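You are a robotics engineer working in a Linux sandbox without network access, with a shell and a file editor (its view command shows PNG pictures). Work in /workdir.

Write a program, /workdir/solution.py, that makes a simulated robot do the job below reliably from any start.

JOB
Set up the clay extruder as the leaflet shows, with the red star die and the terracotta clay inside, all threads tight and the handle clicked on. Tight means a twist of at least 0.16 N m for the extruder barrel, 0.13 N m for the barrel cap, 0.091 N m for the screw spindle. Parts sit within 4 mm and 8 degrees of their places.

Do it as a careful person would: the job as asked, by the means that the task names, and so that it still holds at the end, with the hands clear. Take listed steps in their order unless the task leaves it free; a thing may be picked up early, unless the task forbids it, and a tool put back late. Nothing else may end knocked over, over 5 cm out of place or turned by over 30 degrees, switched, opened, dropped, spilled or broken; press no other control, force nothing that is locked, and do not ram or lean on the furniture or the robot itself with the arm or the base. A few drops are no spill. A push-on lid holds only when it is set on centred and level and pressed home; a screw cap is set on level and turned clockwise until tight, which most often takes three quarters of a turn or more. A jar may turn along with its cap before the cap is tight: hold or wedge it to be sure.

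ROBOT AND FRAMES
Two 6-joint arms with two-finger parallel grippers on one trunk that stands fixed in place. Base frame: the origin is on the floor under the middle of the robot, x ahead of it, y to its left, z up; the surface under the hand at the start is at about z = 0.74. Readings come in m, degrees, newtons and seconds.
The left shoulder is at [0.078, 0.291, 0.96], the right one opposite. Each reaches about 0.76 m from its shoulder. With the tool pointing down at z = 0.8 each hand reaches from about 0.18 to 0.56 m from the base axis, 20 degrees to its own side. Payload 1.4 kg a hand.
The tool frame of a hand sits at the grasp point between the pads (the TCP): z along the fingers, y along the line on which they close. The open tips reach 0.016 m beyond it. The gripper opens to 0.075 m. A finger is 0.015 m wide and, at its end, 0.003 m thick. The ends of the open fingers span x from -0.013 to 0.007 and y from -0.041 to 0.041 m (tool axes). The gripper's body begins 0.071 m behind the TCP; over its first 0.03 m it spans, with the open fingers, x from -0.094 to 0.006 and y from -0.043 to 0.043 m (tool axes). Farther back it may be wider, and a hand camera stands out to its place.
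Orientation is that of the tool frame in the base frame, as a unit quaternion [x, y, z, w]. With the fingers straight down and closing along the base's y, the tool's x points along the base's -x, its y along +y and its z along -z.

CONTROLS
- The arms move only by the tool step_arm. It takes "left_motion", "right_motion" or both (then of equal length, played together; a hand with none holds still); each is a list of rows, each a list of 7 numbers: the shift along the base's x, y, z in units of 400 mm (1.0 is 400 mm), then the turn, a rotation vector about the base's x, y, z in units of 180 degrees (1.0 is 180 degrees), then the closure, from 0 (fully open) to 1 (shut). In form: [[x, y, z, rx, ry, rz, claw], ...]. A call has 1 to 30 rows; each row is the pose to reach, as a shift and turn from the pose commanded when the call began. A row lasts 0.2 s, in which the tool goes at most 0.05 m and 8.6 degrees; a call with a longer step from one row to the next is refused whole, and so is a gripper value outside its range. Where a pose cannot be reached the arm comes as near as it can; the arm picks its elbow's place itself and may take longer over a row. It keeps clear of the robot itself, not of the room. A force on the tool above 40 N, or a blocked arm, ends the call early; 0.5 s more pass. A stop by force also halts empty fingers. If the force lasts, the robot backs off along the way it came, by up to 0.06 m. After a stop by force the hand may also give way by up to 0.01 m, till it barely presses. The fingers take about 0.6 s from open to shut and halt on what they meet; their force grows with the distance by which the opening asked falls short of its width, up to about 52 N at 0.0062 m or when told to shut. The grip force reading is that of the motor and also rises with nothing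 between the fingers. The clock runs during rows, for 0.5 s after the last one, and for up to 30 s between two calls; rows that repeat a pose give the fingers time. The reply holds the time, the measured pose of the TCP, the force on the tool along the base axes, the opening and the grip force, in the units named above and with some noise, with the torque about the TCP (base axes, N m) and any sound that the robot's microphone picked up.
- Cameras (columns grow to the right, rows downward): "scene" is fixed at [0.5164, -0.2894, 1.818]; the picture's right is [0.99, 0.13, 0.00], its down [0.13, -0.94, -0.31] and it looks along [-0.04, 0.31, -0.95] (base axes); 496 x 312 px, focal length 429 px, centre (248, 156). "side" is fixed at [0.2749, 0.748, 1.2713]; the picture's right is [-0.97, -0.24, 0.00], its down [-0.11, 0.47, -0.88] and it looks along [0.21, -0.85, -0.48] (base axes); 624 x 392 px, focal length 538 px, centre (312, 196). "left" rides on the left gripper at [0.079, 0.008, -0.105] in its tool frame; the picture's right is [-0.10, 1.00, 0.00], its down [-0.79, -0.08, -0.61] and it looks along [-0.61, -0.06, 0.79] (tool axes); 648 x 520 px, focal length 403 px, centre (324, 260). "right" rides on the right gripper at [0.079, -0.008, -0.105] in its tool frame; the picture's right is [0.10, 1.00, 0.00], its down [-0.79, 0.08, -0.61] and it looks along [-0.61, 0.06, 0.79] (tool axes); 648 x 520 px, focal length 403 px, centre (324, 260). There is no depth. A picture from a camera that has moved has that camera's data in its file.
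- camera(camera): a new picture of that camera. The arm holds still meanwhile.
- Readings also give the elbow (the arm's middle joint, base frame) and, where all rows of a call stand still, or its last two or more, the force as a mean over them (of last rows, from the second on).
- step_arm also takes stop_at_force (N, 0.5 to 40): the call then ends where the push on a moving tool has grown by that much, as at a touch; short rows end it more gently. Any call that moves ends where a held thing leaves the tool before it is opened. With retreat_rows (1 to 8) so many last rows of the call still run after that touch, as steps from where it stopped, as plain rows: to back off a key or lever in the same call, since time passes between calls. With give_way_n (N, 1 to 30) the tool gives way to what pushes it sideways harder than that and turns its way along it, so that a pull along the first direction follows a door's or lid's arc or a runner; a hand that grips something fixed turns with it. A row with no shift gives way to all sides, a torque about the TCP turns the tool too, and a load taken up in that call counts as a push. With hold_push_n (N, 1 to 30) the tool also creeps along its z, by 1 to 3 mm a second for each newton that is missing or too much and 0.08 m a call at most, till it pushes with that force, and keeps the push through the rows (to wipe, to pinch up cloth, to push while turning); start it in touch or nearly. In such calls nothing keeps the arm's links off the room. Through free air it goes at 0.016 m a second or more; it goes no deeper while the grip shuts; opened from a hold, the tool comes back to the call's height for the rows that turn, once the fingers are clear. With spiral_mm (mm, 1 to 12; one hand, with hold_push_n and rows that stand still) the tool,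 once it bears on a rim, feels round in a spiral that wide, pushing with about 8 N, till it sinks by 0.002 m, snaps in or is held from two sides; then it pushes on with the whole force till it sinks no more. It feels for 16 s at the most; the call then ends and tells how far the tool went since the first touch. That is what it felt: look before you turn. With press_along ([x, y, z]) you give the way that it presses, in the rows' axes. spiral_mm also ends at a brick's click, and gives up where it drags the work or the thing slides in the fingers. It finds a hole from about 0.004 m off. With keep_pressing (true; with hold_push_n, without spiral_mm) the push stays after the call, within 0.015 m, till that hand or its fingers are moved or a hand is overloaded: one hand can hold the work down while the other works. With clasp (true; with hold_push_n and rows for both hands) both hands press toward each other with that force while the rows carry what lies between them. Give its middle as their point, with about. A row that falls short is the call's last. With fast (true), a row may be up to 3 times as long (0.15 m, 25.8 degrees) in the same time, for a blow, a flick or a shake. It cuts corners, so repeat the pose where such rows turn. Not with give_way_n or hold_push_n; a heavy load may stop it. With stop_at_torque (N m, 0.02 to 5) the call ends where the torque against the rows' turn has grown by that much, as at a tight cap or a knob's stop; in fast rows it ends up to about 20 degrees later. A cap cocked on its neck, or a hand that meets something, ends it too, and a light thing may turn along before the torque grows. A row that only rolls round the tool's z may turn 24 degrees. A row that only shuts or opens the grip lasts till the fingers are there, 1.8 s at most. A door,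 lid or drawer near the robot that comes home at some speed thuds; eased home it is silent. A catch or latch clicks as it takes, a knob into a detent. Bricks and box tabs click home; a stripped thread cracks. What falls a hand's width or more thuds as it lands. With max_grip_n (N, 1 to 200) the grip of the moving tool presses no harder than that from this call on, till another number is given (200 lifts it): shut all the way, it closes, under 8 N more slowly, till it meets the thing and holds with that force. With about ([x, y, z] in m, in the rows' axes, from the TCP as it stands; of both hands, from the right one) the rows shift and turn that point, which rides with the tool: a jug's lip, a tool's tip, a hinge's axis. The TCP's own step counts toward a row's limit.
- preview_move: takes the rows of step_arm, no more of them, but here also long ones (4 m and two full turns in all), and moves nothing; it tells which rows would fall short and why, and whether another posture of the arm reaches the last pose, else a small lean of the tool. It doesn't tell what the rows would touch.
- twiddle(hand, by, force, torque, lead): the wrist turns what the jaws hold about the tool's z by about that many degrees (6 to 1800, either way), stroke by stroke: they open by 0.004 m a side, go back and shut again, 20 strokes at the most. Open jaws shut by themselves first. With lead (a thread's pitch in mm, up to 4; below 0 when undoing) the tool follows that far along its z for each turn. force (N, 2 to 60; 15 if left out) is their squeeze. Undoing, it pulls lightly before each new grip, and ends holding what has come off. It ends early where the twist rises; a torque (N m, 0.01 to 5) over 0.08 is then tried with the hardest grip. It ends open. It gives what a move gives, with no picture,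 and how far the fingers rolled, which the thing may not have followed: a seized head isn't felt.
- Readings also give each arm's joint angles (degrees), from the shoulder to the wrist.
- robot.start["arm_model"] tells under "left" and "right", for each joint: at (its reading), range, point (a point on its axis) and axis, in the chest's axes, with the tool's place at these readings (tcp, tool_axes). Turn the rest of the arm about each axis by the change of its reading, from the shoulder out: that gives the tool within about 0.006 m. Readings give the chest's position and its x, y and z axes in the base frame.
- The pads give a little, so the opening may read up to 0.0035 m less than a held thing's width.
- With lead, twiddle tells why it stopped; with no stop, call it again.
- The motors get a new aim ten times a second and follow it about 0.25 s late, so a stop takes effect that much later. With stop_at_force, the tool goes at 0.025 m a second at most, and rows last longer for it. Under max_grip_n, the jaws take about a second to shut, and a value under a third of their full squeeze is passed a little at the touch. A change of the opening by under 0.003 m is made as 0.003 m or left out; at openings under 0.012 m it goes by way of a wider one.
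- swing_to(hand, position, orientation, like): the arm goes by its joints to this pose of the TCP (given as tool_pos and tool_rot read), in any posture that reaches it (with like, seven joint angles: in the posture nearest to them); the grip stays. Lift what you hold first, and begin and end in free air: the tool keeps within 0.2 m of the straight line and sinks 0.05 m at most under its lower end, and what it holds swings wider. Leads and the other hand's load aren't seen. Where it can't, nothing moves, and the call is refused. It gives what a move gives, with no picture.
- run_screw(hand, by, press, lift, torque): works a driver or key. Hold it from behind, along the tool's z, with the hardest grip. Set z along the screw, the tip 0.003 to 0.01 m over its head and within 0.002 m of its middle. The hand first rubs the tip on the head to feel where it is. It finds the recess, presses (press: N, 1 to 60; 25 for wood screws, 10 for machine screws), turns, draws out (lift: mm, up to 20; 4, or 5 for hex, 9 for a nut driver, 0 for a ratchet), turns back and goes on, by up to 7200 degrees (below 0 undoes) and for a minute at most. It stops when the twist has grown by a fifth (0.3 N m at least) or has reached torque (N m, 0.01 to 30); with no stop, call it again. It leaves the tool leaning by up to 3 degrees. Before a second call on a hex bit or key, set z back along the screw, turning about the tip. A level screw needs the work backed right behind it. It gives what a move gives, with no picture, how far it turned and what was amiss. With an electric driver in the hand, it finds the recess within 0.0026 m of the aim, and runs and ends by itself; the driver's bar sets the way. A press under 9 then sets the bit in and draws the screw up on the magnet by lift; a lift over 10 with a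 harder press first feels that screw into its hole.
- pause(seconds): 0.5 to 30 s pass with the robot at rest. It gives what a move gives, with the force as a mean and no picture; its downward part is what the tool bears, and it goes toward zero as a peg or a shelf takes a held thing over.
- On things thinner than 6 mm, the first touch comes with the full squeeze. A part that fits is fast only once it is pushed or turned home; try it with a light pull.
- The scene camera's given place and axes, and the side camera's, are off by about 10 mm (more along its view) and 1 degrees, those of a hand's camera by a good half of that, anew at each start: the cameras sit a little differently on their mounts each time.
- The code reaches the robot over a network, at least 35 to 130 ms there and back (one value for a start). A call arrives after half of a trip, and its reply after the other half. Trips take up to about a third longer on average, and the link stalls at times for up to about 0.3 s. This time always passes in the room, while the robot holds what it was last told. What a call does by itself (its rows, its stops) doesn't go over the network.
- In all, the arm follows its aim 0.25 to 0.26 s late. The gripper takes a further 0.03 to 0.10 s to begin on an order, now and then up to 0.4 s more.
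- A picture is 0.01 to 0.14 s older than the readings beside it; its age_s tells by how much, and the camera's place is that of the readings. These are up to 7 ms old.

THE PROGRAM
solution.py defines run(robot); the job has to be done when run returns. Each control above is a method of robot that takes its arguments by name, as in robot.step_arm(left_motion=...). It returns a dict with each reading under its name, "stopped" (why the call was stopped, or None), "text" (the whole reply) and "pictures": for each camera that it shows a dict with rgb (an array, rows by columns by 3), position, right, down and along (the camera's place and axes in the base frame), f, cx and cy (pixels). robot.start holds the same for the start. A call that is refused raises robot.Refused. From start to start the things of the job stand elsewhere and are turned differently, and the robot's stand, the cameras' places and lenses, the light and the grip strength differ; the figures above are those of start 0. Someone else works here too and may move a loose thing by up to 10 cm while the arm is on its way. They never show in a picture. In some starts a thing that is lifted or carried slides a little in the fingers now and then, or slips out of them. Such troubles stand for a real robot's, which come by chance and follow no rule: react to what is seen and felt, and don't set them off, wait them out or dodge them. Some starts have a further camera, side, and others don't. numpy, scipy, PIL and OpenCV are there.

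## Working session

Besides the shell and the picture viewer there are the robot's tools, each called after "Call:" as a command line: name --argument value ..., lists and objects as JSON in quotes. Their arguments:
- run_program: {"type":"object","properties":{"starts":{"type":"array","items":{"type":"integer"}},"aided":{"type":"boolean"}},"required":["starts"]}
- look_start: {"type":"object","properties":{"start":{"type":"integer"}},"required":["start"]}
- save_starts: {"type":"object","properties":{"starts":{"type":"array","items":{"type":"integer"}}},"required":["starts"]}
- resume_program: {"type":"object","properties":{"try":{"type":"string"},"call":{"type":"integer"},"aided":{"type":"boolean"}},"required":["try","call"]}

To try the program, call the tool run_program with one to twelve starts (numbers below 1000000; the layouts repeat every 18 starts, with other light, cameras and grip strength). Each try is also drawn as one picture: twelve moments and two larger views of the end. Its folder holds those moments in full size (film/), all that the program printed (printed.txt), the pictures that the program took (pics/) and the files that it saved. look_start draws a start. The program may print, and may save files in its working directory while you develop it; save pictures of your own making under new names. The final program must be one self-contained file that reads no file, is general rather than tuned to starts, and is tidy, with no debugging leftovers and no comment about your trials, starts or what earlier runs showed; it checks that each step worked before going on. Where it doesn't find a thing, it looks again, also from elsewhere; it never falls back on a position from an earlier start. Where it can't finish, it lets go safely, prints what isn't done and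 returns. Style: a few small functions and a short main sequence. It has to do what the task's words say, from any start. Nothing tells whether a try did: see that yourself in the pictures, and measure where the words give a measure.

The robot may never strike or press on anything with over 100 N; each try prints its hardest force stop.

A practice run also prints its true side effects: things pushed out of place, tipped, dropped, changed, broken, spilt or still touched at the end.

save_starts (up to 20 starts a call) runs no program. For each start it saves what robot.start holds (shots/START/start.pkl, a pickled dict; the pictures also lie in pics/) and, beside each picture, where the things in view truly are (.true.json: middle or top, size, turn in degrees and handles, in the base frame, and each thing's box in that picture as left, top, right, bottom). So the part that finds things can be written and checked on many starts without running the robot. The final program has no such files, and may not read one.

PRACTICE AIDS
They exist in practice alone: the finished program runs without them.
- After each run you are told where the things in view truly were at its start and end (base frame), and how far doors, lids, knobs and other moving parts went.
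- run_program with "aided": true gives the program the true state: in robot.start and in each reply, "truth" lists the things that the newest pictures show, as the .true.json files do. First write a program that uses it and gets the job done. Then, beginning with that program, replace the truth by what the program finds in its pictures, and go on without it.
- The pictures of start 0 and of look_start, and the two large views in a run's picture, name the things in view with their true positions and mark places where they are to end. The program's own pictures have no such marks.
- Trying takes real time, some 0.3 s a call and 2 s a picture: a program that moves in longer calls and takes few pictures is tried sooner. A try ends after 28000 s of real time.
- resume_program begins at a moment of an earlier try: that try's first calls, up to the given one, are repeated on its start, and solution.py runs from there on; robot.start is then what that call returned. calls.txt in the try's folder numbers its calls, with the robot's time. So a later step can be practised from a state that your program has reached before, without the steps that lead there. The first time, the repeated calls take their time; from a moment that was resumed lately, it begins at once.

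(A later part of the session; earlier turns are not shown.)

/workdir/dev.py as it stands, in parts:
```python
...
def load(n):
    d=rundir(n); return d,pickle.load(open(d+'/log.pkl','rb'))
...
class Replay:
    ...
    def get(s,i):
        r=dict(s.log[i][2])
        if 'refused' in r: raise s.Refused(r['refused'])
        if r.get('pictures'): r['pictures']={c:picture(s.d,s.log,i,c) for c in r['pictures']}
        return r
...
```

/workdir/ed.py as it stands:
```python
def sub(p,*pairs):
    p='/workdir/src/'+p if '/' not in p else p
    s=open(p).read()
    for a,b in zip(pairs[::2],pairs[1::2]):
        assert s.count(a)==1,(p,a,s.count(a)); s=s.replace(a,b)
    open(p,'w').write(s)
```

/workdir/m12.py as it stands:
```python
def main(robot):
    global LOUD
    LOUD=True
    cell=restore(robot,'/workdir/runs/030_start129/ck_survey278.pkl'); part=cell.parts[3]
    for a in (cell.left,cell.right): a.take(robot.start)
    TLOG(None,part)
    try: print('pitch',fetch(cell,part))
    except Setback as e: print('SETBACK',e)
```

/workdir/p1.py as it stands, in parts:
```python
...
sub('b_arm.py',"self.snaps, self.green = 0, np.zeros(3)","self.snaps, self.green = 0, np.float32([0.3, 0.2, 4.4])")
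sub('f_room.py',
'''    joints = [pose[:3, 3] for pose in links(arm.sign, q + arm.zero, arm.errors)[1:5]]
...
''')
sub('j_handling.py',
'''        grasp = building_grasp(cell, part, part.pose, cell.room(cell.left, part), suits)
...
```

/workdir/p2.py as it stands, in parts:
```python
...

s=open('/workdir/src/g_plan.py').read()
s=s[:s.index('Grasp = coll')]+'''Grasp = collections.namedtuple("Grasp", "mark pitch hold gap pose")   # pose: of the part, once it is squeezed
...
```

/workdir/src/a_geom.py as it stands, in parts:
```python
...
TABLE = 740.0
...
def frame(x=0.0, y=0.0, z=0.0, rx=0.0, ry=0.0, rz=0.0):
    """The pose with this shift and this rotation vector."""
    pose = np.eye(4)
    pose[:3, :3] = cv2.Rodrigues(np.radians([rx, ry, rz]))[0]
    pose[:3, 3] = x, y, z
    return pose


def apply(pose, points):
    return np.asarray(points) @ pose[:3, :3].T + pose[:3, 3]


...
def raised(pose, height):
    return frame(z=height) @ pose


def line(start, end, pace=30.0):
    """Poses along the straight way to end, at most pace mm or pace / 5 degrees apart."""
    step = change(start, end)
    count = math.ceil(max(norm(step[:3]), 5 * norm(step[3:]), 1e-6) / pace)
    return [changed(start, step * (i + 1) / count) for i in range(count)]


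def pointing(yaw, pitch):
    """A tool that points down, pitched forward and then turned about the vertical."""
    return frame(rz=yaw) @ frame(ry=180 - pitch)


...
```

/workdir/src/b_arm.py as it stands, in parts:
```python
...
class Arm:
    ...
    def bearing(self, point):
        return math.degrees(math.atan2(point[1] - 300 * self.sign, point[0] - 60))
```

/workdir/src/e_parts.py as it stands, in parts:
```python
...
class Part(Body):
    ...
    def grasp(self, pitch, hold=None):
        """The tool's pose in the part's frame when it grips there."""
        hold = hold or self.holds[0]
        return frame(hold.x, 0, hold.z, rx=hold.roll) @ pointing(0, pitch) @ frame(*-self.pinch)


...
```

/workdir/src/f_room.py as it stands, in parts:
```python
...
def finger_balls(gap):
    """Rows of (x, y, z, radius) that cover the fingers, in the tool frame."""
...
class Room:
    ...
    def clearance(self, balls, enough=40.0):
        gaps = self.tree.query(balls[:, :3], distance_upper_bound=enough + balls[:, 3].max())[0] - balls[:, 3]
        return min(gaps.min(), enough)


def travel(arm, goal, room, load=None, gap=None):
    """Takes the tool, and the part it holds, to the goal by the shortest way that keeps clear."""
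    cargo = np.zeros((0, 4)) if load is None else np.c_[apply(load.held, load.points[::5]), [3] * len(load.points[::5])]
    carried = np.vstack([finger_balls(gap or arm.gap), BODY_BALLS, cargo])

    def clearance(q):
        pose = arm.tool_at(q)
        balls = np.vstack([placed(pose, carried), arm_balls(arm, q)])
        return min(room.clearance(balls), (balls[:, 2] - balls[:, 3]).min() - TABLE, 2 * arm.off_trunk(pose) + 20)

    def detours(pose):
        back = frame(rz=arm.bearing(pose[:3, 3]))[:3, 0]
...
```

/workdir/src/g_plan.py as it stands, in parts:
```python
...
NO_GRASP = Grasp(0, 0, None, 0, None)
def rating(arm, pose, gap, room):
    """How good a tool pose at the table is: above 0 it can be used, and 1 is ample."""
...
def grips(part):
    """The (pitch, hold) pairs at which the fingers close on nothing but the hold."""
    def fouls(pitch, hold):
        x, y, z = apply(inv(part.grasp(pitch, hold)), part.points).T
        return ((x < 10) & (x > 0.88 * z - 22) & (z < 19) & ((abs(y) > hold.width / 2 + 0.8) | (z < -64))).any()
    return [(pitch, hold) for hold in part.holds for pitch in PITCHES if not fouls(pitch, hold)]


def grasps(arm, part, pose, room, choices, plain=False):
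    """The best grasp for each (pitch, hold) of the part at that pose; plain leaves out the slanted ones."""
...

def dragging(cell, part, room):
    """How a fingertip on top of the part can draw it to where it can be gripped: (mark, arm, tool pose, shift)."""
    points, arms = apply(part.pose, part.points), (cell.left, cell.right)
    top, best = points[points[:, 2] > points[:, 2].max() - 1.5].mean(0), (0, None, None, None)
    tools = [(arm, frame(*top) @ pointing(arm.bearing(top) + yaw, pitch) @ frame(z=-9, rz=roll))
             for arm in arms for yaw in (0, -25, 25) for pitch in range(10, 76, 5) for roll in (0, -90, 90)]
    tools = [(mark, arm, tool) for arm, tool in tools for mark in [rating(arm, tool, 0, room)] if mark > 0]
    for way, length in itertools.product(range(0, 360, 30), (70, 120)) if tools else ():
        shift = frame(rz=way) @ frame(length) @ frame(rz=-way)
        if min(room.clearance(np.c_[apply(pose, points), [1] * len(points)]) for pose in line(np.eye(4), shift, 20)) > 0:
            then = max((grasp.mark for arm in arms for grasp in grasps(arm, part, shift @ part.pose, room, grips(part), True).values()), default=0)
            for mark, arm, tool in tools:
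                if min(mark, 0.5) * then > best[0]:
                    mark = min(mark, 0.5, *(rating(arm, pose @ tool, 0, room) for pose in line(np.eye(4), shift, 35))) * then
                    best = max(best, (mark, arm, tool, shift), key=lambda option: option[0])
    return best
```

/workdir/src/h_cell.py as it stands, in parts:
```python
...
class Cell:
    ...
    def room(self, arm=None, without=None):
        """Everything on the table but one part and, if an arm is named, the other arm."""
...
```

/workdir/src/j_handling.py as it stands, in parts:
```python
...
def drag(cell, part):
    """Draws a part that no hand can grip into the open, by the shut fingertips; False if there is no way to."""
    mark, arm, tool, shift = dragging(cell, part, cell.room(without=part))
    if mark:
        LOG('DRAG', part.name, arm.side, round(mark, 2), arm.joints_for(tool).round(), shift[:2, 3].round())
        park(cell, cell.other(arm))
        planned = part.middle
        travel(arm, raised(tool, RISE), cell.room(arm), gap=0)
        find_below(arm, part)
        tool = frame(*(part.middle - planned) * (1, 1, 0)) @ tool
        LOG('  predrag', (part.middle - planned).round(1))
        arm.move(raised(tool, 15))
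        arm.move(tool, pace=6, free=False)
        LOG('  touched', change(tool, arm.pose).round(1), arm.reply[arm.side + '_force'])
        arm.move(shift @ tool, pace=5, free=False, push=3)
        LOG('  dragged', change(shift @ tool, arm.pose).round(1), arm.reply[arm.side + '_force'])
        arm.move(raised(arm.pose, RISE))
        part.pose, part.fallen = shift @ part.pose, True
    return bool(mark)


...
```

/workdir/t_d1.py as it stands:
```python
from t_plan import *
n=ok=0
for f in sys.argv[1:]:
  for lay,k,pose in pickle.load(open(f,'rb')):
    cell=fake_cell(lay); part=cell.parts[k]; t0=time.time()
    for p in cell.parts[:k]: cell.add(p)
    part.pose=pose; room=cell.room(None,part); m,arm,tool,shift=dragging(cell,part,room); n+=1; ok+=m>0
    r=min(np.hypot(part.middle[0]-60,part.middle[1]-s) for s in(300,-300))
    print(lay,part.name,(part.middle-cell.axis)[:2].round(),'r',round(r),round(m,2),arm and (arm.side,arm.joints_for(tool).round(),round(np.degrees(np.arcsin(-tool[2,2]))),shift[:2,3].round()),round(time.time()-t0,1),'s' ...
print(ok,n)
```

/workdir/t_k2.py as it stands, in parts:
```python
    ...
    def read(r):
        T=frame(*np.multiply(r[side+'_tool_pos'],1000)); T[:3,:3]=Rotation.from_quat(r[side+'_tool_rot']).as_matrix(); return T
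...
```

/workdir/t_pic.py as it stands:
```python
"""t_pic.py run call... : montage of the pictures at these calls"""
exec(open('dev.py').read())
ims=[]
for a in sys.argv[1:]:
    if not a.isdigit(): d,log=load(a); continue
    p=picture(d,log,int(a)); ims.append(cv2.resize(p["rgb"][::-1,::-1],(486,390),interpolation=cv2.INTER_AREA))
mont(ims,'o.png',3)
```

View /workdir/runs/036_start129/film.png

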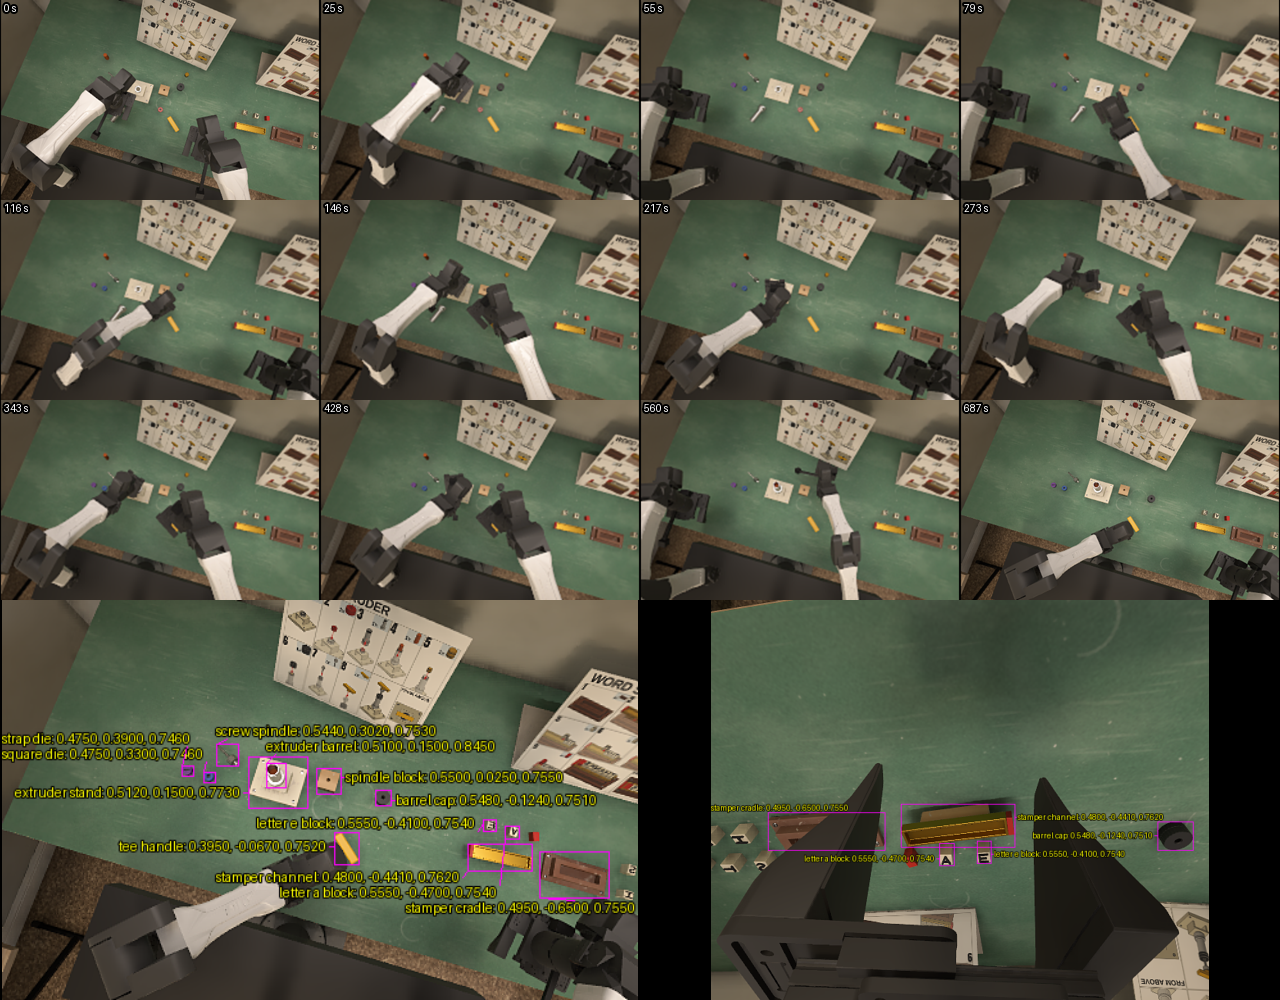

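```bash
cd /workdir; OMP_NUM_THREADS=1 python3 - <<'E'
import pickle, numpy as np
L=pickle.load(open('runs/036_start129/log.pkl','rb'))
for i,(n,k,r) in enumerate(L[:26]):
    T={t['name']:t for t in r.get('truth') or []}
    print(i,n,r.get('right_tool_pos'),r.get('right_finger_gap'),[(T[a]['centre'],T[a]['tilt']) for a in ('barrel cap','brass piston') if a in T],[l for l in r.get('text','').split('\n') if not l.startswith(('left','right','chest','t:','taken'))][:4])
E
ls runs/036_start129/pics | head -30; OMP_NUM_THREADS=1 python3 t_pic.py 036_start129 2 8 10 12 14 20
```

```text
0 start [0.2689, -0.4008, 0.9792] 0.0749 [([0.593, -0.054, 0.751], 0), ([0.716, -0.018, 0.751], 0)] []
1 step_arm [0.7123, -0.0135, 0.8061] 0.0 [([0.593, -0.054, 0.751], 0), ([0.716, -0.018, 0.751], 0)] []
2 camera None None [([0.593, -0.054, 0.751], 0), ([0.716, -0.018, 0.751], 0)] []
3 step_arm [0.7125, -0.0198, 0.7817] 0.0 [([0.593, -0.054, 0.751], 0), ([0.716, -0.018, 0.751], 0)] []
4 step_arm [0.7144, -0.0195, 0.7695] 0.0 [([0.593, -0.054, 0.751], 0), ([0.716, -0.018, 0.751], 0)] []
5 step_arm [0.6461, -0.1211, 0.7513] 0.0 [([0.548, -0.124, 0.751], 0), ([0.713, -0.023, 0.751], 0)] []
6 step_arm [0.6464, -0.1229, 0.795] 0.0 [([0.548, -0.124, 0.751], 0), ([0.713, -0.023, 0.751], 0)] []
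7 step_arm [0.6167, -0.1046, 0.808] 0.0749 [([0.548, -0.124, 0.751], 0), ([0.713, -0.023, 0.751], 0)] []
8 camera None None [([0.548, -0.124, 0.751], 0), ([0.713, -0.023, 0.751], 0)] []
9 step_arm [0.6259, -0.1275, 0.817] 0.0749 [([0.548, -0.124, 0.751], 0), ([0.713, -0.023, 0.751], 0)] []
10 camera None None [([0.548, -0.124, 0.751], 0), ([0.713, -0.023, 0.751], 0)] []
11 step_arm [0.6326, -0.142, 0.817] 0.0749 [([0.548, -0.124, 0.751], 0), ([0.713, -0.023, 0.751], 0)] []
12 camera None None [([0.548, -0.124, 0.751], 0), ([0.713, -0.023, 0.751], 0)] []
13 step_arm [0.7062, -0.0276, 0.8032] 0.0 [([0.548, -0.124, 0.751], 0), ([0.713, -0.023, 0.751], 0)] []
14 camera None None [([0.548, -0.124, 0.751], 0), ([0.713, -0.023, 0.751], 0)] []
15 step_arm [0.7145, -0.0298, 0.7825] 0.0 [([0.548, -0.124, 0.751], 0), ([0.713, -0.023, 0.751], 0)] []
16 step_arm [0.7176, -0.0277, 0.7734] 0.0 [([0.548, -0.124, 0.751], 0), ([0.713, -0.023, 0.751], 0)] []
17 step_arm [0.6582, -0.1242, 0.7713] 0.0 [([0.548, -0.124, 0.751], 0), ([0.652, -0.118, 0.751], 0)] []
18 step_arm [0.6565, -0.1262, 0.8132] 0.0 [([0.548, -0.124, 0.751], 0), ([0.651, -0.119, 0.751], 0)] []
19 step_arm [0.615, -0.113, 0.8096] 0.0745 [([0.548, -0.124, 0.751], 0), ([0.651, -0.119, 0.751], 0)] []
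20 camera None None [([0.548, -0.124, 0.751], 0), ([0.651, -0.119, 0.751], 0)] []
21 step_arm [0.6239, -0.1351, 0.8195] 0.0745 [([0.548, -0.124, 0.751], 0), ([0.651, -0.119, 0.751], 0)] []
22 camera None None [([0.548, -0.124, 0.751], 0), ([0.651, -0.119, 0.751], 0)] []
23 step_arm [0.6269, -0.1501, 0.8149] 0.0745 [([0.548, -0.124, 0.751], 0), ([0.651, -0.119, 0.751], 0)] []
24 camera None None [([0.548, -0.124, 0.751], 0), ([0.651, -0.119, 0.751], 0)] []
25 step_arm [0.6444, -0.1244, 0.8043] 0.0384 [([0.548, -0.124, 0.751], 0), ([0.651, -0.119, 0.751], 0)] []
324_right.json
324_right.png
330_right.json
330_right.png
332_right.json
332_right.png
334_right.json
334_right.png
337_right.json
337_right.png
343_right.json
343_right.png
345_right.json
345_right.png
347_right.json
347_right.png
349_right.json
349_right.png
358_right.json
358_right.png
360_right.json
360_right.png
367_right.json
367_right.png
369_right.json
369_right.png
372_right.json
372_right.png
375_left.json
375_left.png
```

View /workdir/o.png

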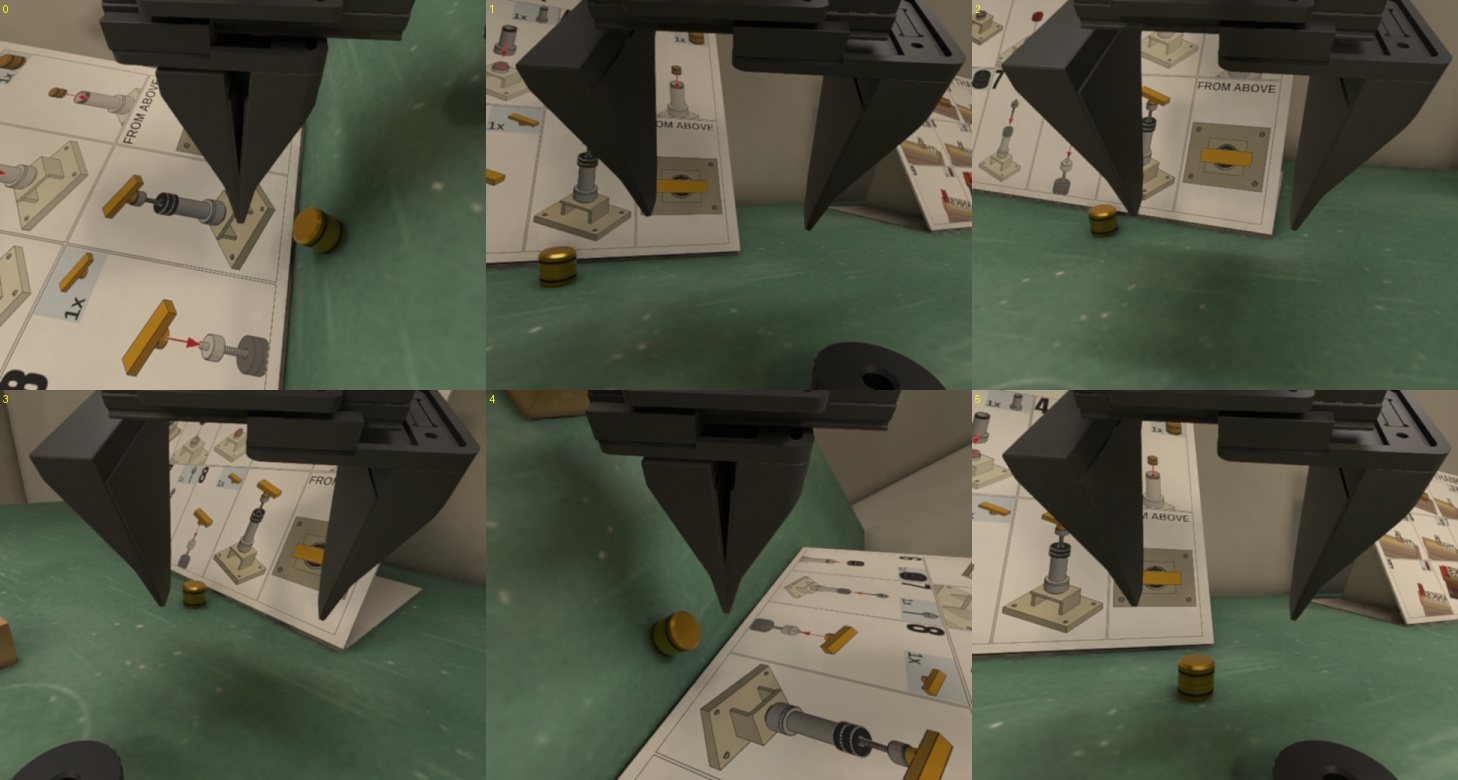

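```bash
cd /workdir; python3 - <<'E'
from ed import sub
s=open('src/g_plan.py').read()
s=s[:s.index('def dragging')]+'''def dragging(cell, part, room):
    """How a fingertip on top of the part can draw it to where it can be gripped: (mark, arm, tool pose, shift).

    The hand is given room to sink to the table, in case the fingertip slides off.
    """
    points, arms, best = apply(part.pose, part.points), (cell.left, cell.right), (0, None, None, None)
    x, y, top = points[points[:, 2] > points[:, 2].max() - 1.5].mean(0)
    tools = [(arm, frame(x, y, TABLE + 9) @ pointing(arm.bearing((x, y)) + yaw, pitch) @ frame(z=-9, rz=roll))
             for arm in arms for yaw in (0, -25, 25) for pitch in range(10, 71, 5) for roll in (0, -90, 90)]
    tools = [(arm, tool) for arm, tool in tools if rating(arm, tool, 0, room) > 0]
    for way, length in itertools.product(np.radians(range(0, 360, 30)), (70, 120)):
        steps = line(np.eye(4), frame(length * math.cos(way), length * math.sin(way)), 20)
        if tools and all(room.clearance(np.c_[apply(step, points), [1] * len(points)]) > 0 for step in steps):
            then = max(grasp.mark for arm in arms for grasp in
                       [NO_GRASP, *grasps(arm, part, steps[-1] @ part.pose, room, grips(part), True).values()])
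            for arm, tool in tools if then > 1.1 * best[0] else ():
                mark = then * min(rating(arm, step @ tool, 0, room) for step in [np.eye(4), *steps])
                if mark > best[0]:
                    best = (mark, arm, raised(tool, top - TABLE - 9), steps[-1])
    return best


'''
open('src/g_plan.py','w').write(s)
sub('j_handling.py','free=False, push=3)','free=False, push=5)')
sub('f_room.py','finger_balls(gap or arm.gap)','finger_balls(arm.gap if gap is None else gap)')
E
OMP_NUM_THREADS=1 python3 t_d1.py /tmp/bad1.pkl | sed -E 's/ +/ /g; s/array//g' > /tmp/a1.txt & OMP_NUM_THREADS=1 python3 t_d1.py /tmp/bad2.pkl | sed -E 's/ +/ /g; s/array//g' > /tmp/a2.txt; wait; cat /tmp/a1.txt /tmp/a2.txt; python3 build.py e5.py m12.py
```

```text
2 cap [ 254. -334.] r 736 0.44 ('right', ([ 15., 86., 39., -2., 67., -105.]), 30, ([-120., 0.])) 10.9 s
2 piston [278. -28.] r 732 0 None 0.2 s
10 cap [ 198. -194.] r 696 1.0 ('right', ([17., 75., 59., -8., 86., 87.]), 35, ([-70., 0.])) 14.2 s
9 spindle [206. 88.] r 715 0 None 2.5 s
15 handle [ 198. -240.] r 710 0.81 ('left', ([ 22., 77., 53., -2., 68., -106.]), 35, ([-104., -60.])) 8.6 s
16 cap [ 231. -169.] r 705 0.91 ('right', ([10., 77., 54., -6., 86., 87.]), 35, ([-120., 0.])) 11.8 s
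16 cap [ 246. -201.] r 712 0.84 ('right', ([ 10., 78., 51., -1., 68., -106.]), 35, ([-120., 0.])) 12.7 s
16 cap [ 224. -156.] r 702 0.96 ('right', ([12., 76., 56., -7., 86., 87.]), 35, ([-70., 0.])) 12.3 s
12 spindle [218. 1.] r 685 0 None 3.4 s
6 piston [232. -83.] r 739 0 None 0.3 s
2 piston [279. -35.] r 734 0 None 0.3 s
13 handle [243. 8.] r 707 0 None 6.1 s
2 cap [ 244. -285.] r 743 0.19 ('right', ([ 19., 89., 32., 2., 67., -105.]), 30, ([-104., -60.])) 13.8 s
2 cap [ 249. -274.] r 751 0 None 0.2 s
10 cap [ 207. -112.] r 708 0.34 ('right', ([ 30., 87., 36., -0., 113., 105.]), 30, ([ -60., -104.])) 13.6 s
17 spindle [186. -90.] r 699 0.1 ('left', ([14., 82., 40., 8., 62., 68.]), 35, ([ 0., 120.])) 4.8 s
10 clay [229. -67.] r 713 0 None 0.3 s
1 spindle [ 208. -166.] r 731 0 None 0.2 s
13 handle [254. 17.] r 716 0.04 ('left', ([ 6., 84., 34., 12., 87., 87.]), 40, ([-120., 0.])) 5.1 s
7 clay [250. -64.] r 748 0 None 0.1 s
16 cap [ 238. -210.] r 702 1.0 ('right', ([ 9., 75., 58., -5., 68., -106.]), 35, ([-70., 0.])) 12.2 s
10 cap [ 202. -138.] r 713 0.59 ('right', ([ 28., 81., 43., 3., 112., 106.]), 35, ([ -60., -104.])) 15.3 s
16 cap [ 250. -225.] r 711 0.86 ('right', ([ 12., 77., 52., -1., 112., 106.]), 35, ([-104., -60.])) 13.9 s
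17 spindle [224. 8.] r 701 1.0 ('left', ([12., 71., 61., -2., 86., 87.]), 40, ([-60., 104.])) 5.0 s
16 cap [ 243. -198.] r 709 0.9 ('right', ([ 14., 77., 53., -2., 112., 106.]), 35, ([ -60., -104.])) 13.3 s
16 cap [ 228. -142.] r 709 0.91 ('right', ([ 19., 77., 54., -2., 112., 106.]), 35, ([ -60., -104.])) 12.7 s
10 cap [ 208. -191.] r 707 0.94 ('right', ([ 19., 76., 55., -3., 68., -106.]), 35, ([-70., 0.])) 12.0 s
2 cap [ 210. -273.] r 716 0.76 ('right', ([ 21., 79., 49., 0., 68., -106.]), 35, ([-120., 0.])) 16.5 s
18 28
10 cap [ 216. -172.] r 722 0.62 ('right', ([ 25., 81., 44., 3., 112., 106.]), 35, ([ -60., -104.])) 13.6 s
10 cap [ 238. -150.] r 750 0 None 0.2 s
10 cap [ 206. -110.] r 706 0.35 ('right', ([ 30., 87., 36., -0., 113., 105.]), 30, ([ -60., -104.])) 13.4 s
2 cap [ 227. -278.] r 729 0.44 ('right', ([18., 85., 42., -7., 86., 88.]), 30, ([-120., 0.])) 14.1 s
16 cap [ 255. -124.] r 740 0.27 ('right', ([ 20., 88., 35., 0., 113., 105.]), 30, ([-104., -60.])) 10.1 s
2 piston [272. -45.] r 728 0 None 0.2 s
14 piston [ 228. -213.] r 718 0.71 ('right', ([ 21., 80., 47., 1., 112., 106.]), 35, ([ -60., -104.])) 10.2 s
2 cap [ 247. -347.] r 726 0.51 ('right', ([ 14., 83., 41., 5., 68., -106.]), 35, ([-120., 0.])) 13.4 s
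17 spindle [207. -54.] r 704 0.31 ('left', ([16., 80., 35., 25., 87., 87.]), 50, ([-61., 35.])) 6.4 s
2 piston [292. -92.] r 756 0 None 0.2 s
17 spindle [236. -48.] r 730 0.3 ('left', ([15., 81., 41., 9., 87., 87.]), 40, ([-60., 104.])) 4.5 s
16 cap [ 259. -161.] r 734 0.44 ('right', ([ 17., 85., 41., -3., 113., 105.]), 30, ([-104., -60.])) 13.9 s
13 handle [175. -87.] r 669 0 None 5.0 s
13 handle [253. -10.] r 720 0 None 4.6 s
16 cap [ 225. -153.] r 703 0.94 ('right', ([12., 77., 55., -6., 86., 87.]), 35, ([-70., 0.])) 11.4 s
4 spindle [179. -74.] r 686 0.73 ('right', ([20., 74., 47., 19., 87., 87.]), 50, ([ -60., -104.])) 5.4 s
12 spindle [216. 33.] r 676 0 None 2.6 s
2 cap [ 222. -359.] r 699 1.0 ('right', ([ 20., 75., 57., -8., 94., -87.]), 35, ([-104., 60.])) 13.0 s
2 piston [ 265. -131.] r 737 0.19 ('left', ([ 19., 89., 33., -2., 94., -88.]), 30, ([-104., -60.])) 6.2 s
16 cap [ 252. -174.] r 724 0.57 ('right', ([ 16., 82., 43., 4., 112., 106.]), 35, ([-104., -60.])) 12.0 s
12 barrel [172. 292.] r 638 0.41 ('left', ([-14., 66., 56., 23., 87., 86.]), 55, ([-104., -60.])) 5.0 s
2 cap [ 265. -330.] r 748 0 None 0.1 s
9 spindle [193. 101.] r 700 0 None 2.5 s
6 piston [221. -61.] r 720 0.12 ('left', ([17., 87., 29., 14., 87., 87.]), 40, ([-60., 104.])) 6.8 s
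10 cap [ 200. -148.] r 715 0.75 ('right', ([ 27., 79., 48., 1., 112., 106.]), 35, ([-104., -60.])) 14.8 s
10 cap [ 217. -173.] r 722 0.6 ('right', ([ 25., 81., 44., 3., 112., 106.]), 35, ([ -60., -104.])) 13.5 s
16 cap [ 274. -186.] r 743 0.19 ('right', ([ 15., 89., 32., 2., 113., 105.]), 30, ([-104., -60.])) 9.8 s
19 27
```

Call:
resume_program --try "030_start129" --call 278 --aided true

```text
start 129: the program ran to its end; ended at 765 s after 70 calls; force stops 0; side effects: none; picture: runs/037_start129/film.png
truly, at the start (base frame, m): star die middle [0.448, 0.016, 0.746], turned -137.0 degrees; terracotta clay roll middle [0.639, 0.371, 0.765], turned 42.0 degrees; brass piston middle [0.668, -0.069, 0.751], turned -170.0 degrees; extruder barrel middle [0.366, 0.218, 0.759], turned 157.0 degrees; barrel cap middle [0.593, -0.054, 0.751], turned 162.0 degrees; screw spindle middle [0.544, 0.302, 0.753], turned 62.0 degrees; tee handle middle [0.395, -0.067, 0.752], turned -132.0 degrees; extruder stand middle [0.512, 0.15, 0.773], turned -90.0 degrees; square die middle [0.475, 0.33, 0.746], turned -70.0 degrees; strap die middle [0.475, 0.39, 0.746], turned -70.0 degrees; spindle block middle [0.55, 0.025, 0.755], turned -90.0 degrees; stamper channel middle [0.48, -0.441, 0.762], turned -86.0 degrees; letter e block middle [0.555, -0.41, 0.754], turned -90.0 degrees
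truly, at the end (base frame, m): brass piston middle [0.705, -0.029, 0.751], turned -171.0 degrees; extruder barrel middle [0.51, 0.15, 0.845], turned -169.0 degrees; barrel cap middle [0.593, -0.054, 0.751], turned 162.0 degrees; screw spindle middle [0.544, 0.302, 0.753], turned 62.0 degrees; tee handle middle [0.395, -0.067, 0.752], turned -132.0 degrees; spindle block middle [0.55, 0.025, 0.755], turned -90.0 degrees; extruder leaflet middle [0.85, 0.029, 0.873], turned -99.0 degrees; extruder stand middle [0.512, 0.15, 0.773], turned -90.0 degrees; strap die middle [0.475, 0.39, 0.746], turned -70.0 degrees; square die middle [0.475, 0.33, 0.746], turned -70.0 degrees; letter e block middle [0.555, -0.41, 0.754], turned -90.0 degrees
.9]
[56] DRAG piston right 0.48 [18. 79. 44.  7. 83. 84.] [ -60. -104.]
[56]   travel right 1 -1.4 [37, 9]
[57] right missed [ 0.21  0.07  0.02 -0.32 -0.03 -0.03] run [ 1.6  9.  -9.  -4.5  9.   9. ]
[58] confirm piston 0.67 0.68 [702. -22. 750.]
[58] confirm piston 0.67 0.71 [702. -22. 751.]
[58]    TRUTH piston [706. -28. 751.] -171.0 0 model [702.3 -22.1 750.5]
[58]   predrag [-0.1  1.5 -0.3]
[59] right missed [ 0.04  0.11 -0.43 -0.11 -0.37 -0.25] run [ 0.4  4.  -1.  -3.2  0.1  0.1]
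[60] right missed [ 0.04  0.34 -0.2   0.76  0.51  0.32] run [ 0.   2.3 -1.4 -1.3 -0.4 -0.2]
[60]   touched [ 1.5  1.4  5.   0.4 -0.8  0.6] [-12.7, -3.1, 5.1]
[61] right missed [-0.29 -1.83 -0.26  1.3   0.27  1.19] run [-9.  -9.   9.  -9.  -6.6 -5.8]
[61]   dragged [ -6.3   2.6 -16.8  -0.8   0.4   1.3] [10.1, 2.7, -3.6]
[62] right missed [0.12 0.42 0.39 0.09 0.37 0.12] run [ 0.  -6.9  1.4  5.4  0.   0. ]
[62]   travel right 2 -3.0 [8, 37]
[63] right missed [-0.09 -0.28  1.12 -0.81  0.36  0.16] run [ 9.  9. -9.  9.  9. -9.]
[64]   travel right 1 -5.0 [37, 37]
[65] right missed [ 0.01  0.46 -0.4   0.62  0.09 -0.23] run [-7.3  0.6  8.8 -9.  -9.  -9. ]
[66]   travel right 1 -2.9 [37, 31]
[67] right missed [ 0.02 -0.23  0.39 -0.43 -0.07  0.01] run [-6.  6. -9.  9. -9. -9.]
[68] confirm piston 0.73 0.77 [699. -25. 751.]
[68] confirm piston 0.74 0.68 [697. -26. 751.]
[68] confirm piston 0.8 0.72 [701. -30. 752.]
[68] confirm piston 0.44 0.24 [694. -21. 751.]
[68] confirm piston 0.74 0.67 [697. -26. 752.]
[68] confirm piston 0.8 0.73 [700. -32. 753.]
[68] confirm piston 0.74 0.77 [699. -25. 751.]
[68] confirm piston 0.74 0.71 [697. -26. 752.]
[68] confirm piston 0.61 0.33 [702. -31. 751.]
[68] confirm piston 0.73 0.7 [699. -25. 751.]
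[68] confirm piston 0.74 0.71 [696. -27. 752.]
[68] confirm piston 0.78 0.61 [700. -32. 753.]
[68] find piston [(0.65, 697, -26, 0.0), (0.59, 699, -25, 0.0), (0.55, 701, -30, 0.0)]
[68] EXAMINED True [0.87 0.49 0.  ]
[68]    TRUTH piston [705. -29. 751.] -171.0 0 model [697.4 -25.9 751.2]
[68] PICK piston right 0.19 -40 Hold(x=0, z=17.5, width=21.4, twist=0, roll=0) 38 t 755.0
[68]   travel right 2 -0.8 [30, 7]
[69] right missed [-0.11 -0.41  0.25 -0.25  0.01  0.19] run [ 9.  9. -9. -9.  9.  9.]
[70] confirm piston 0.46 0.46 [701. -30. 752.]
[70] confirm piston 0.48 0.68 [710. -25. 750.]
[70]    TRUTH piston [705. -29. 751.] -171.0 0 model [709.5 -24.6 749.6]
[70]   pregrasp [ 15.7  15.9  -1.7   0.    0.  -85.9]
SETBACK there is no way to take the piston
```

```bash
cd /workdir; ls; wc -l src/*.py; ls bak; ls runs | tail -20
```

```text
bak
build.py
cal_fits.pkl
ck_hover.pkl
closeups.pkl
collect.py
dev.py
e1.py
e2.py
e3.py
e4.py
e5.py
ed.py
kin0.py
kin1.py
lg.sh
lib0.py
m1.py
m10.py
m11.py
m12.py
m2.py
m3.py
m4.py
m5.py
m6.py
m7.py
m8.py
m9.py
mont.py
o.png
p1.py
p2.py
p3.py
p4.py
pics
plot.py
pv.py
rp.py
runs
shots
show.py
sights.pkl
sim.py
solution.py
src
stand_fits.pkl
start0
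t_K.py
t_arms.py
t_b.py
t_b2.py
t_b3.py
t_b4.py
t_body.py
t_body2.py
t_c1.py
t_c2.py
t_c3.py
t_c4.py
t_c5.py
t_cal.py
t_cap.py
t_cap2.py
t_cl.py
t_col.py
t_crop.py
t_d1.py
t_f1.py
t_f2.py
t_f3.py
t_falls.py
t_fing.py
t_fing2.py
t_fr.py
t_g.py
t_g2.py
t_g3.py
t_g4.py
t_g5.py
t_geo.py
t_h.py
t_j.py
t_k2.py
t_kin.py
t_kp.py
t_l.py
t_lag.py
t_lay.py
t_m1.py
t_m2.py
t_mc.py
t_mc2.py
t_mc3.py
t_ms.py
t_mv.py
t_p1.py
t_pic.py
t_plan.py
t_plan2.py
t_pnp.py
t_post.py
t_pr.py
t_prof.py
t_r1.py
t_r2.py
t_s1.py
t_s10.py
t_s2.py
t_s3.py
t_s4.py
t_s5.py
t_s6.py
t_s7.py
t_s8.py
t_s9.py
t_side.py
t_slip.py
t_sp.py
t_sp2.py
t_sp3.py
t_sp4.py
t_st.py
t_stand.py
t_sv.py
t_sv2.py
t_txt.py
t_w.py
t_w2.py
t_why.py
t_x1.py
t_x2.py
t_x3.py
t_z.py
tm.py
tr.py
two.sh
tx.py
v
vis0.py
zoom.py
  154 src/a_geom.py
  243 src/b_arm.py
  222 src/c_view.py
   81 src/d_cal.py
   97 src/e_parts.py
   91 src/f_room.py
  136 src/g_plan.py
   40 src/h_cell.py
  129 src/i_finding.py
  182 src/j_handling.py
  263 src/k_building.py
   58 src/l_main.py
   60 src/x_dev.py
 1756 total
src_0030
src_0100
src_1430
src_1530
src_1630
src_1820
src_2010
src_2115
034_start171
034_start172
034_start173
034_start174
034_start175
034_start176
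035_start177
035_start178
035_start179
035_start180
035_start181
035_start182
035_start183
035_start184
035_start185
035_start186
035_start187
035_start188
036_start129
037_start129
```

```bash
cd /workdir; diff -r bak/src_0100 src; cat build.py; cat m8.py; cat m12.py; cat e5.py
```

```text
diff -r bak/src_0100/f_room.py src/f_room.py
57c57
<     carried = np.vstack([finger_balls(gap or arm.gap), BODY_BALLS, cargo])
---
>     carried = np.vstack([finger_balls(arm.gap if gap is None else gap), BODY_BALLS, cargo])
diff -r bak/src_0100/g_plan.py src/g_plan.py
114a115,136
> def dragging(cell, part, room):
>     """How a fingertip on top of the part can draw it to where it can be gripped: (mark, arm, tool pose, shift).
> 
>     The hand is given room to sink to the table, in case the fingertip slides off.
>     """
>     points, arms, best = apply(part.pose, part.points), (cell.left, cell.right), (0, None, None, None)
>     x, y, top = points[points[:, 2] > points[:, 2].max() - 1.5].mean(0)
>     tools = [(arm, frame(x, y, TABLE + 9) @ pointing(arm.bearing((x, y)) + yaw, pitch) @ frame(z=-9, rz=roll))
>              for arm in arms for yaw in (0, -25, 25) for pitch in range(10, 71, 5) for roll in (0, -90, 90)]
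>     tools = [(arm, tool) for arm, tool in tools if rating(arm, tool, 0, room) > 0]
>     for way, length in itertools.product(np.radians(range(0, 360, 30)), (70, 120)):
>         steps = line(np.eye(4), frame(length * math.cos(way), length * math.sin(way)), 20)
>         if tools and all(room.clearance(np.c_[apply(step, points), [1] * len(points)]) > 0 for step in steps):
>             then = max(grasp.mark for arm in arms for grasp in
>                        [NO_GRASP, *grasps(arm, part, steps[-1] @ part.pose, room, grips(part), True).values()])
>             for arm, tool in tools if then > 1.1 * best[0] else ():
>                 mark = then * min(rating(arm, step @ tool, 0, room) for step in [np.eye(4), *steps])
>                 if mark > best[0]:
>                     best = (mark, arm, raised(tool, top - TABLE - 9), steps[-1])
>     return best
> 
> 
diff -r bak/src_0100/j_handling.py src/j_handling.py
139a140,160
> def drag(cell, part):
>     """Draws a part that no hand can grip into the open, by the shut fingertips; False if there is no way to."""
>     mark, arm, tool, shift = dragging(cell, part, cell.room(without=part))
>     if mark:
>         LOG('DRAG', part.name, arm.side, round(mark, 2), arm.joints_for(tool).round(), shift[:2, 3].round())
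>         park(cell, cell.other(arm))
>         planned = part.middle
>         travel(arm, raised(tool, RISE), cell.room(arm), gap=0)
>         find_below(arm, part)
>         tool = frame(*(part.middle - planned) * (1, 1, 0)) @ tool
>         LOG('  predrag', (part.middle - planned).round(1))
>         arm.move(raised(tool, 15))
>         arm.move(tool, pace=6, free=False)
>         LOG('  touched', change(tool, arm.pose).round(1), arm.reply[arm.side + '_force'])
>         arm.move(shift @ tool, pace=5, free=False, push=5)
>         LOG('  dragged', change(shift @ tool, arm.pose).round(1), arm.reply[arm.side + '_force'])
>         arm.move(raised(arm.pose, RISE))
>         part.pose, part.fallen = shift @ part.pose, True
>     return bool(mark)
> 
> 
157c178
<         if not (grasp.mark or make_room(cell, part)):
---
>         if not (grasp.mark or make_room(cell, part) or drag(cell, part)):
import glob,sys
src=''.join(open(f).read() for f in sorted(glob.glob('/workdir/src/[a-w]_*.py')))+open('/workdir/src/x_dev.py').read()
for f in sys.argv[1:]: src+='\n'+open(f).read()
compile(src,'solution.py','exec'); open('/workdir/solution.py','w').write(src)
main=job
def main(robot):
    global LOUD
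    LOUD=True
    cell=restore(robot,'/workdir/runs/030_start129/ck_survey278.pkl'); part=cell.parts[3]
    for a in (cell.left,cell.right): a.take(robot.start)
    TLOG(None,part)
    try: print('pitch',fetch(cell,part))
    except Setback as e: print('SETBACK',e)
NAMES=dict(die='star die',barrel='extruder barrel',clay='terracotta clay roll',piston='brass piston',cap='barrel cap',spindle='screw spindle',handle='tee handle')
def centre(name): return np.array(TRUTH(name)['centre'])*1000
def true_pose(part):
    t=TRUTH(NAMES[part.name])
    tilt={'barrel':frame(ry=95),'spindle':frame(ry=-90)}.get(part.name,np.eye(4)) if t['tilt']>45 else np.eye(4)
    return frame(*centre(t['name']))@frame(rz=t['yaw'])@tilt@frame(z=-part.height/2)
def TLOG(cell,part):
    t=TRUTH(NAMES[part.name]); st=TRUTH('extruder stand')
    if not t or not st: return
    d=centre(t['name'])-centre('extruder stand')+(2.5,0,33-part.height/2)
    if norm(d[:2])<30: LOG('   TRUTH',part.name,d.round(1),t['yaw'],t['tilt'],'stand',centre('extruder stand')[:2],st['yaw'])
    else: LOG('   TRUTH',part.name,centre(t['name']),t['yaw'],t['tilt'],'model',part.middle.round(1))
def REL(cell,part):
    p=cell.left.pose@part.held; return np.r_[change(cell.tower.pose,p)[:3],p[:2,2]*57.3,heading(cell.left.pose)].round(1)
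def SLOG(cell,part,tag,g,z):
    L=cell.left; r=L.reply; h=heading(L.pose); t=TRUTH(NAMES[part.name]); st=TRUTH('extruder stand')
    LOG(tag,'t',r['t'],round(h,1),change(cell.on_axis(z,h)@g,L.pose)[:3].round(1),'gap',round(L.gap,1),'F',r['left_force'],'Mz',r['left_moment'][2],'STOP'*bool(r['stopped']),*(('z',round(t['centre'][2]*1000-740-part.height/2,1),t['yaw'],t['tilt'],'stand',centre('extruder stand')[:2],st['yaw']) if t and st else ()))
def SAVE(cell,tag):
    S=dict(arms=[{k:v for k,v in a.__dict__.items() if k not in('robot',)} for a in (cell.left,cell.right)],parts=[(p.pose,p.held,p.state,p.origin,p.holder and p.holder.side) for p in cell.parts],more=[(p.width,p.pitch,p.yaw,p.level) for p in cell.parts],tower=cell.tower.pose,clutter=cell.clutter,truth=REC.truth,n=REC.n)
    if type(REC.r).__name__!='Replay': pickle.dump(S,open(f'ck_{tag}.pkl','wb'))
    LOG('CHECKPOINT',tag,REC.n,'t',max(a.reply['t'] for a in (cell.left,cell.right)))
def restore(robot,f):
    S=pickle.load(open(f,'rb')) if isinstance(f,str) else f; cell=Cell.__new__(Cell); cell.robot=robot; arms=[]
    for d in S['arms']:
        a=Arm.__new__(Arm); a.green=np.float32([.3,.2,4.4]); a.__dict__.update(d); a.robot=robot; arms.append(a)
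    cell.left,cell.right=arms; cell.tower=Body(STAND,S['tower']); cell.parts=kit(); cell.top=65.9; cell.clutter=S.get('clutter',np.zeros((0,3)))
    for p,(p.width,p.pitch,p.yaw,*z) in zip(cell.parts,S.get('more',())): p.level=z[0] if z else p.level
    for p,(p.pose,p.held,p.state,p.origin,side) in zip(cell.parts,S['parts']):
        p.holder=side and getattr(cell,side)
        if p.state=='built': cell.add(p)
    REC.truth=dict(S['truth'],**REC.truth)
    return cell
```

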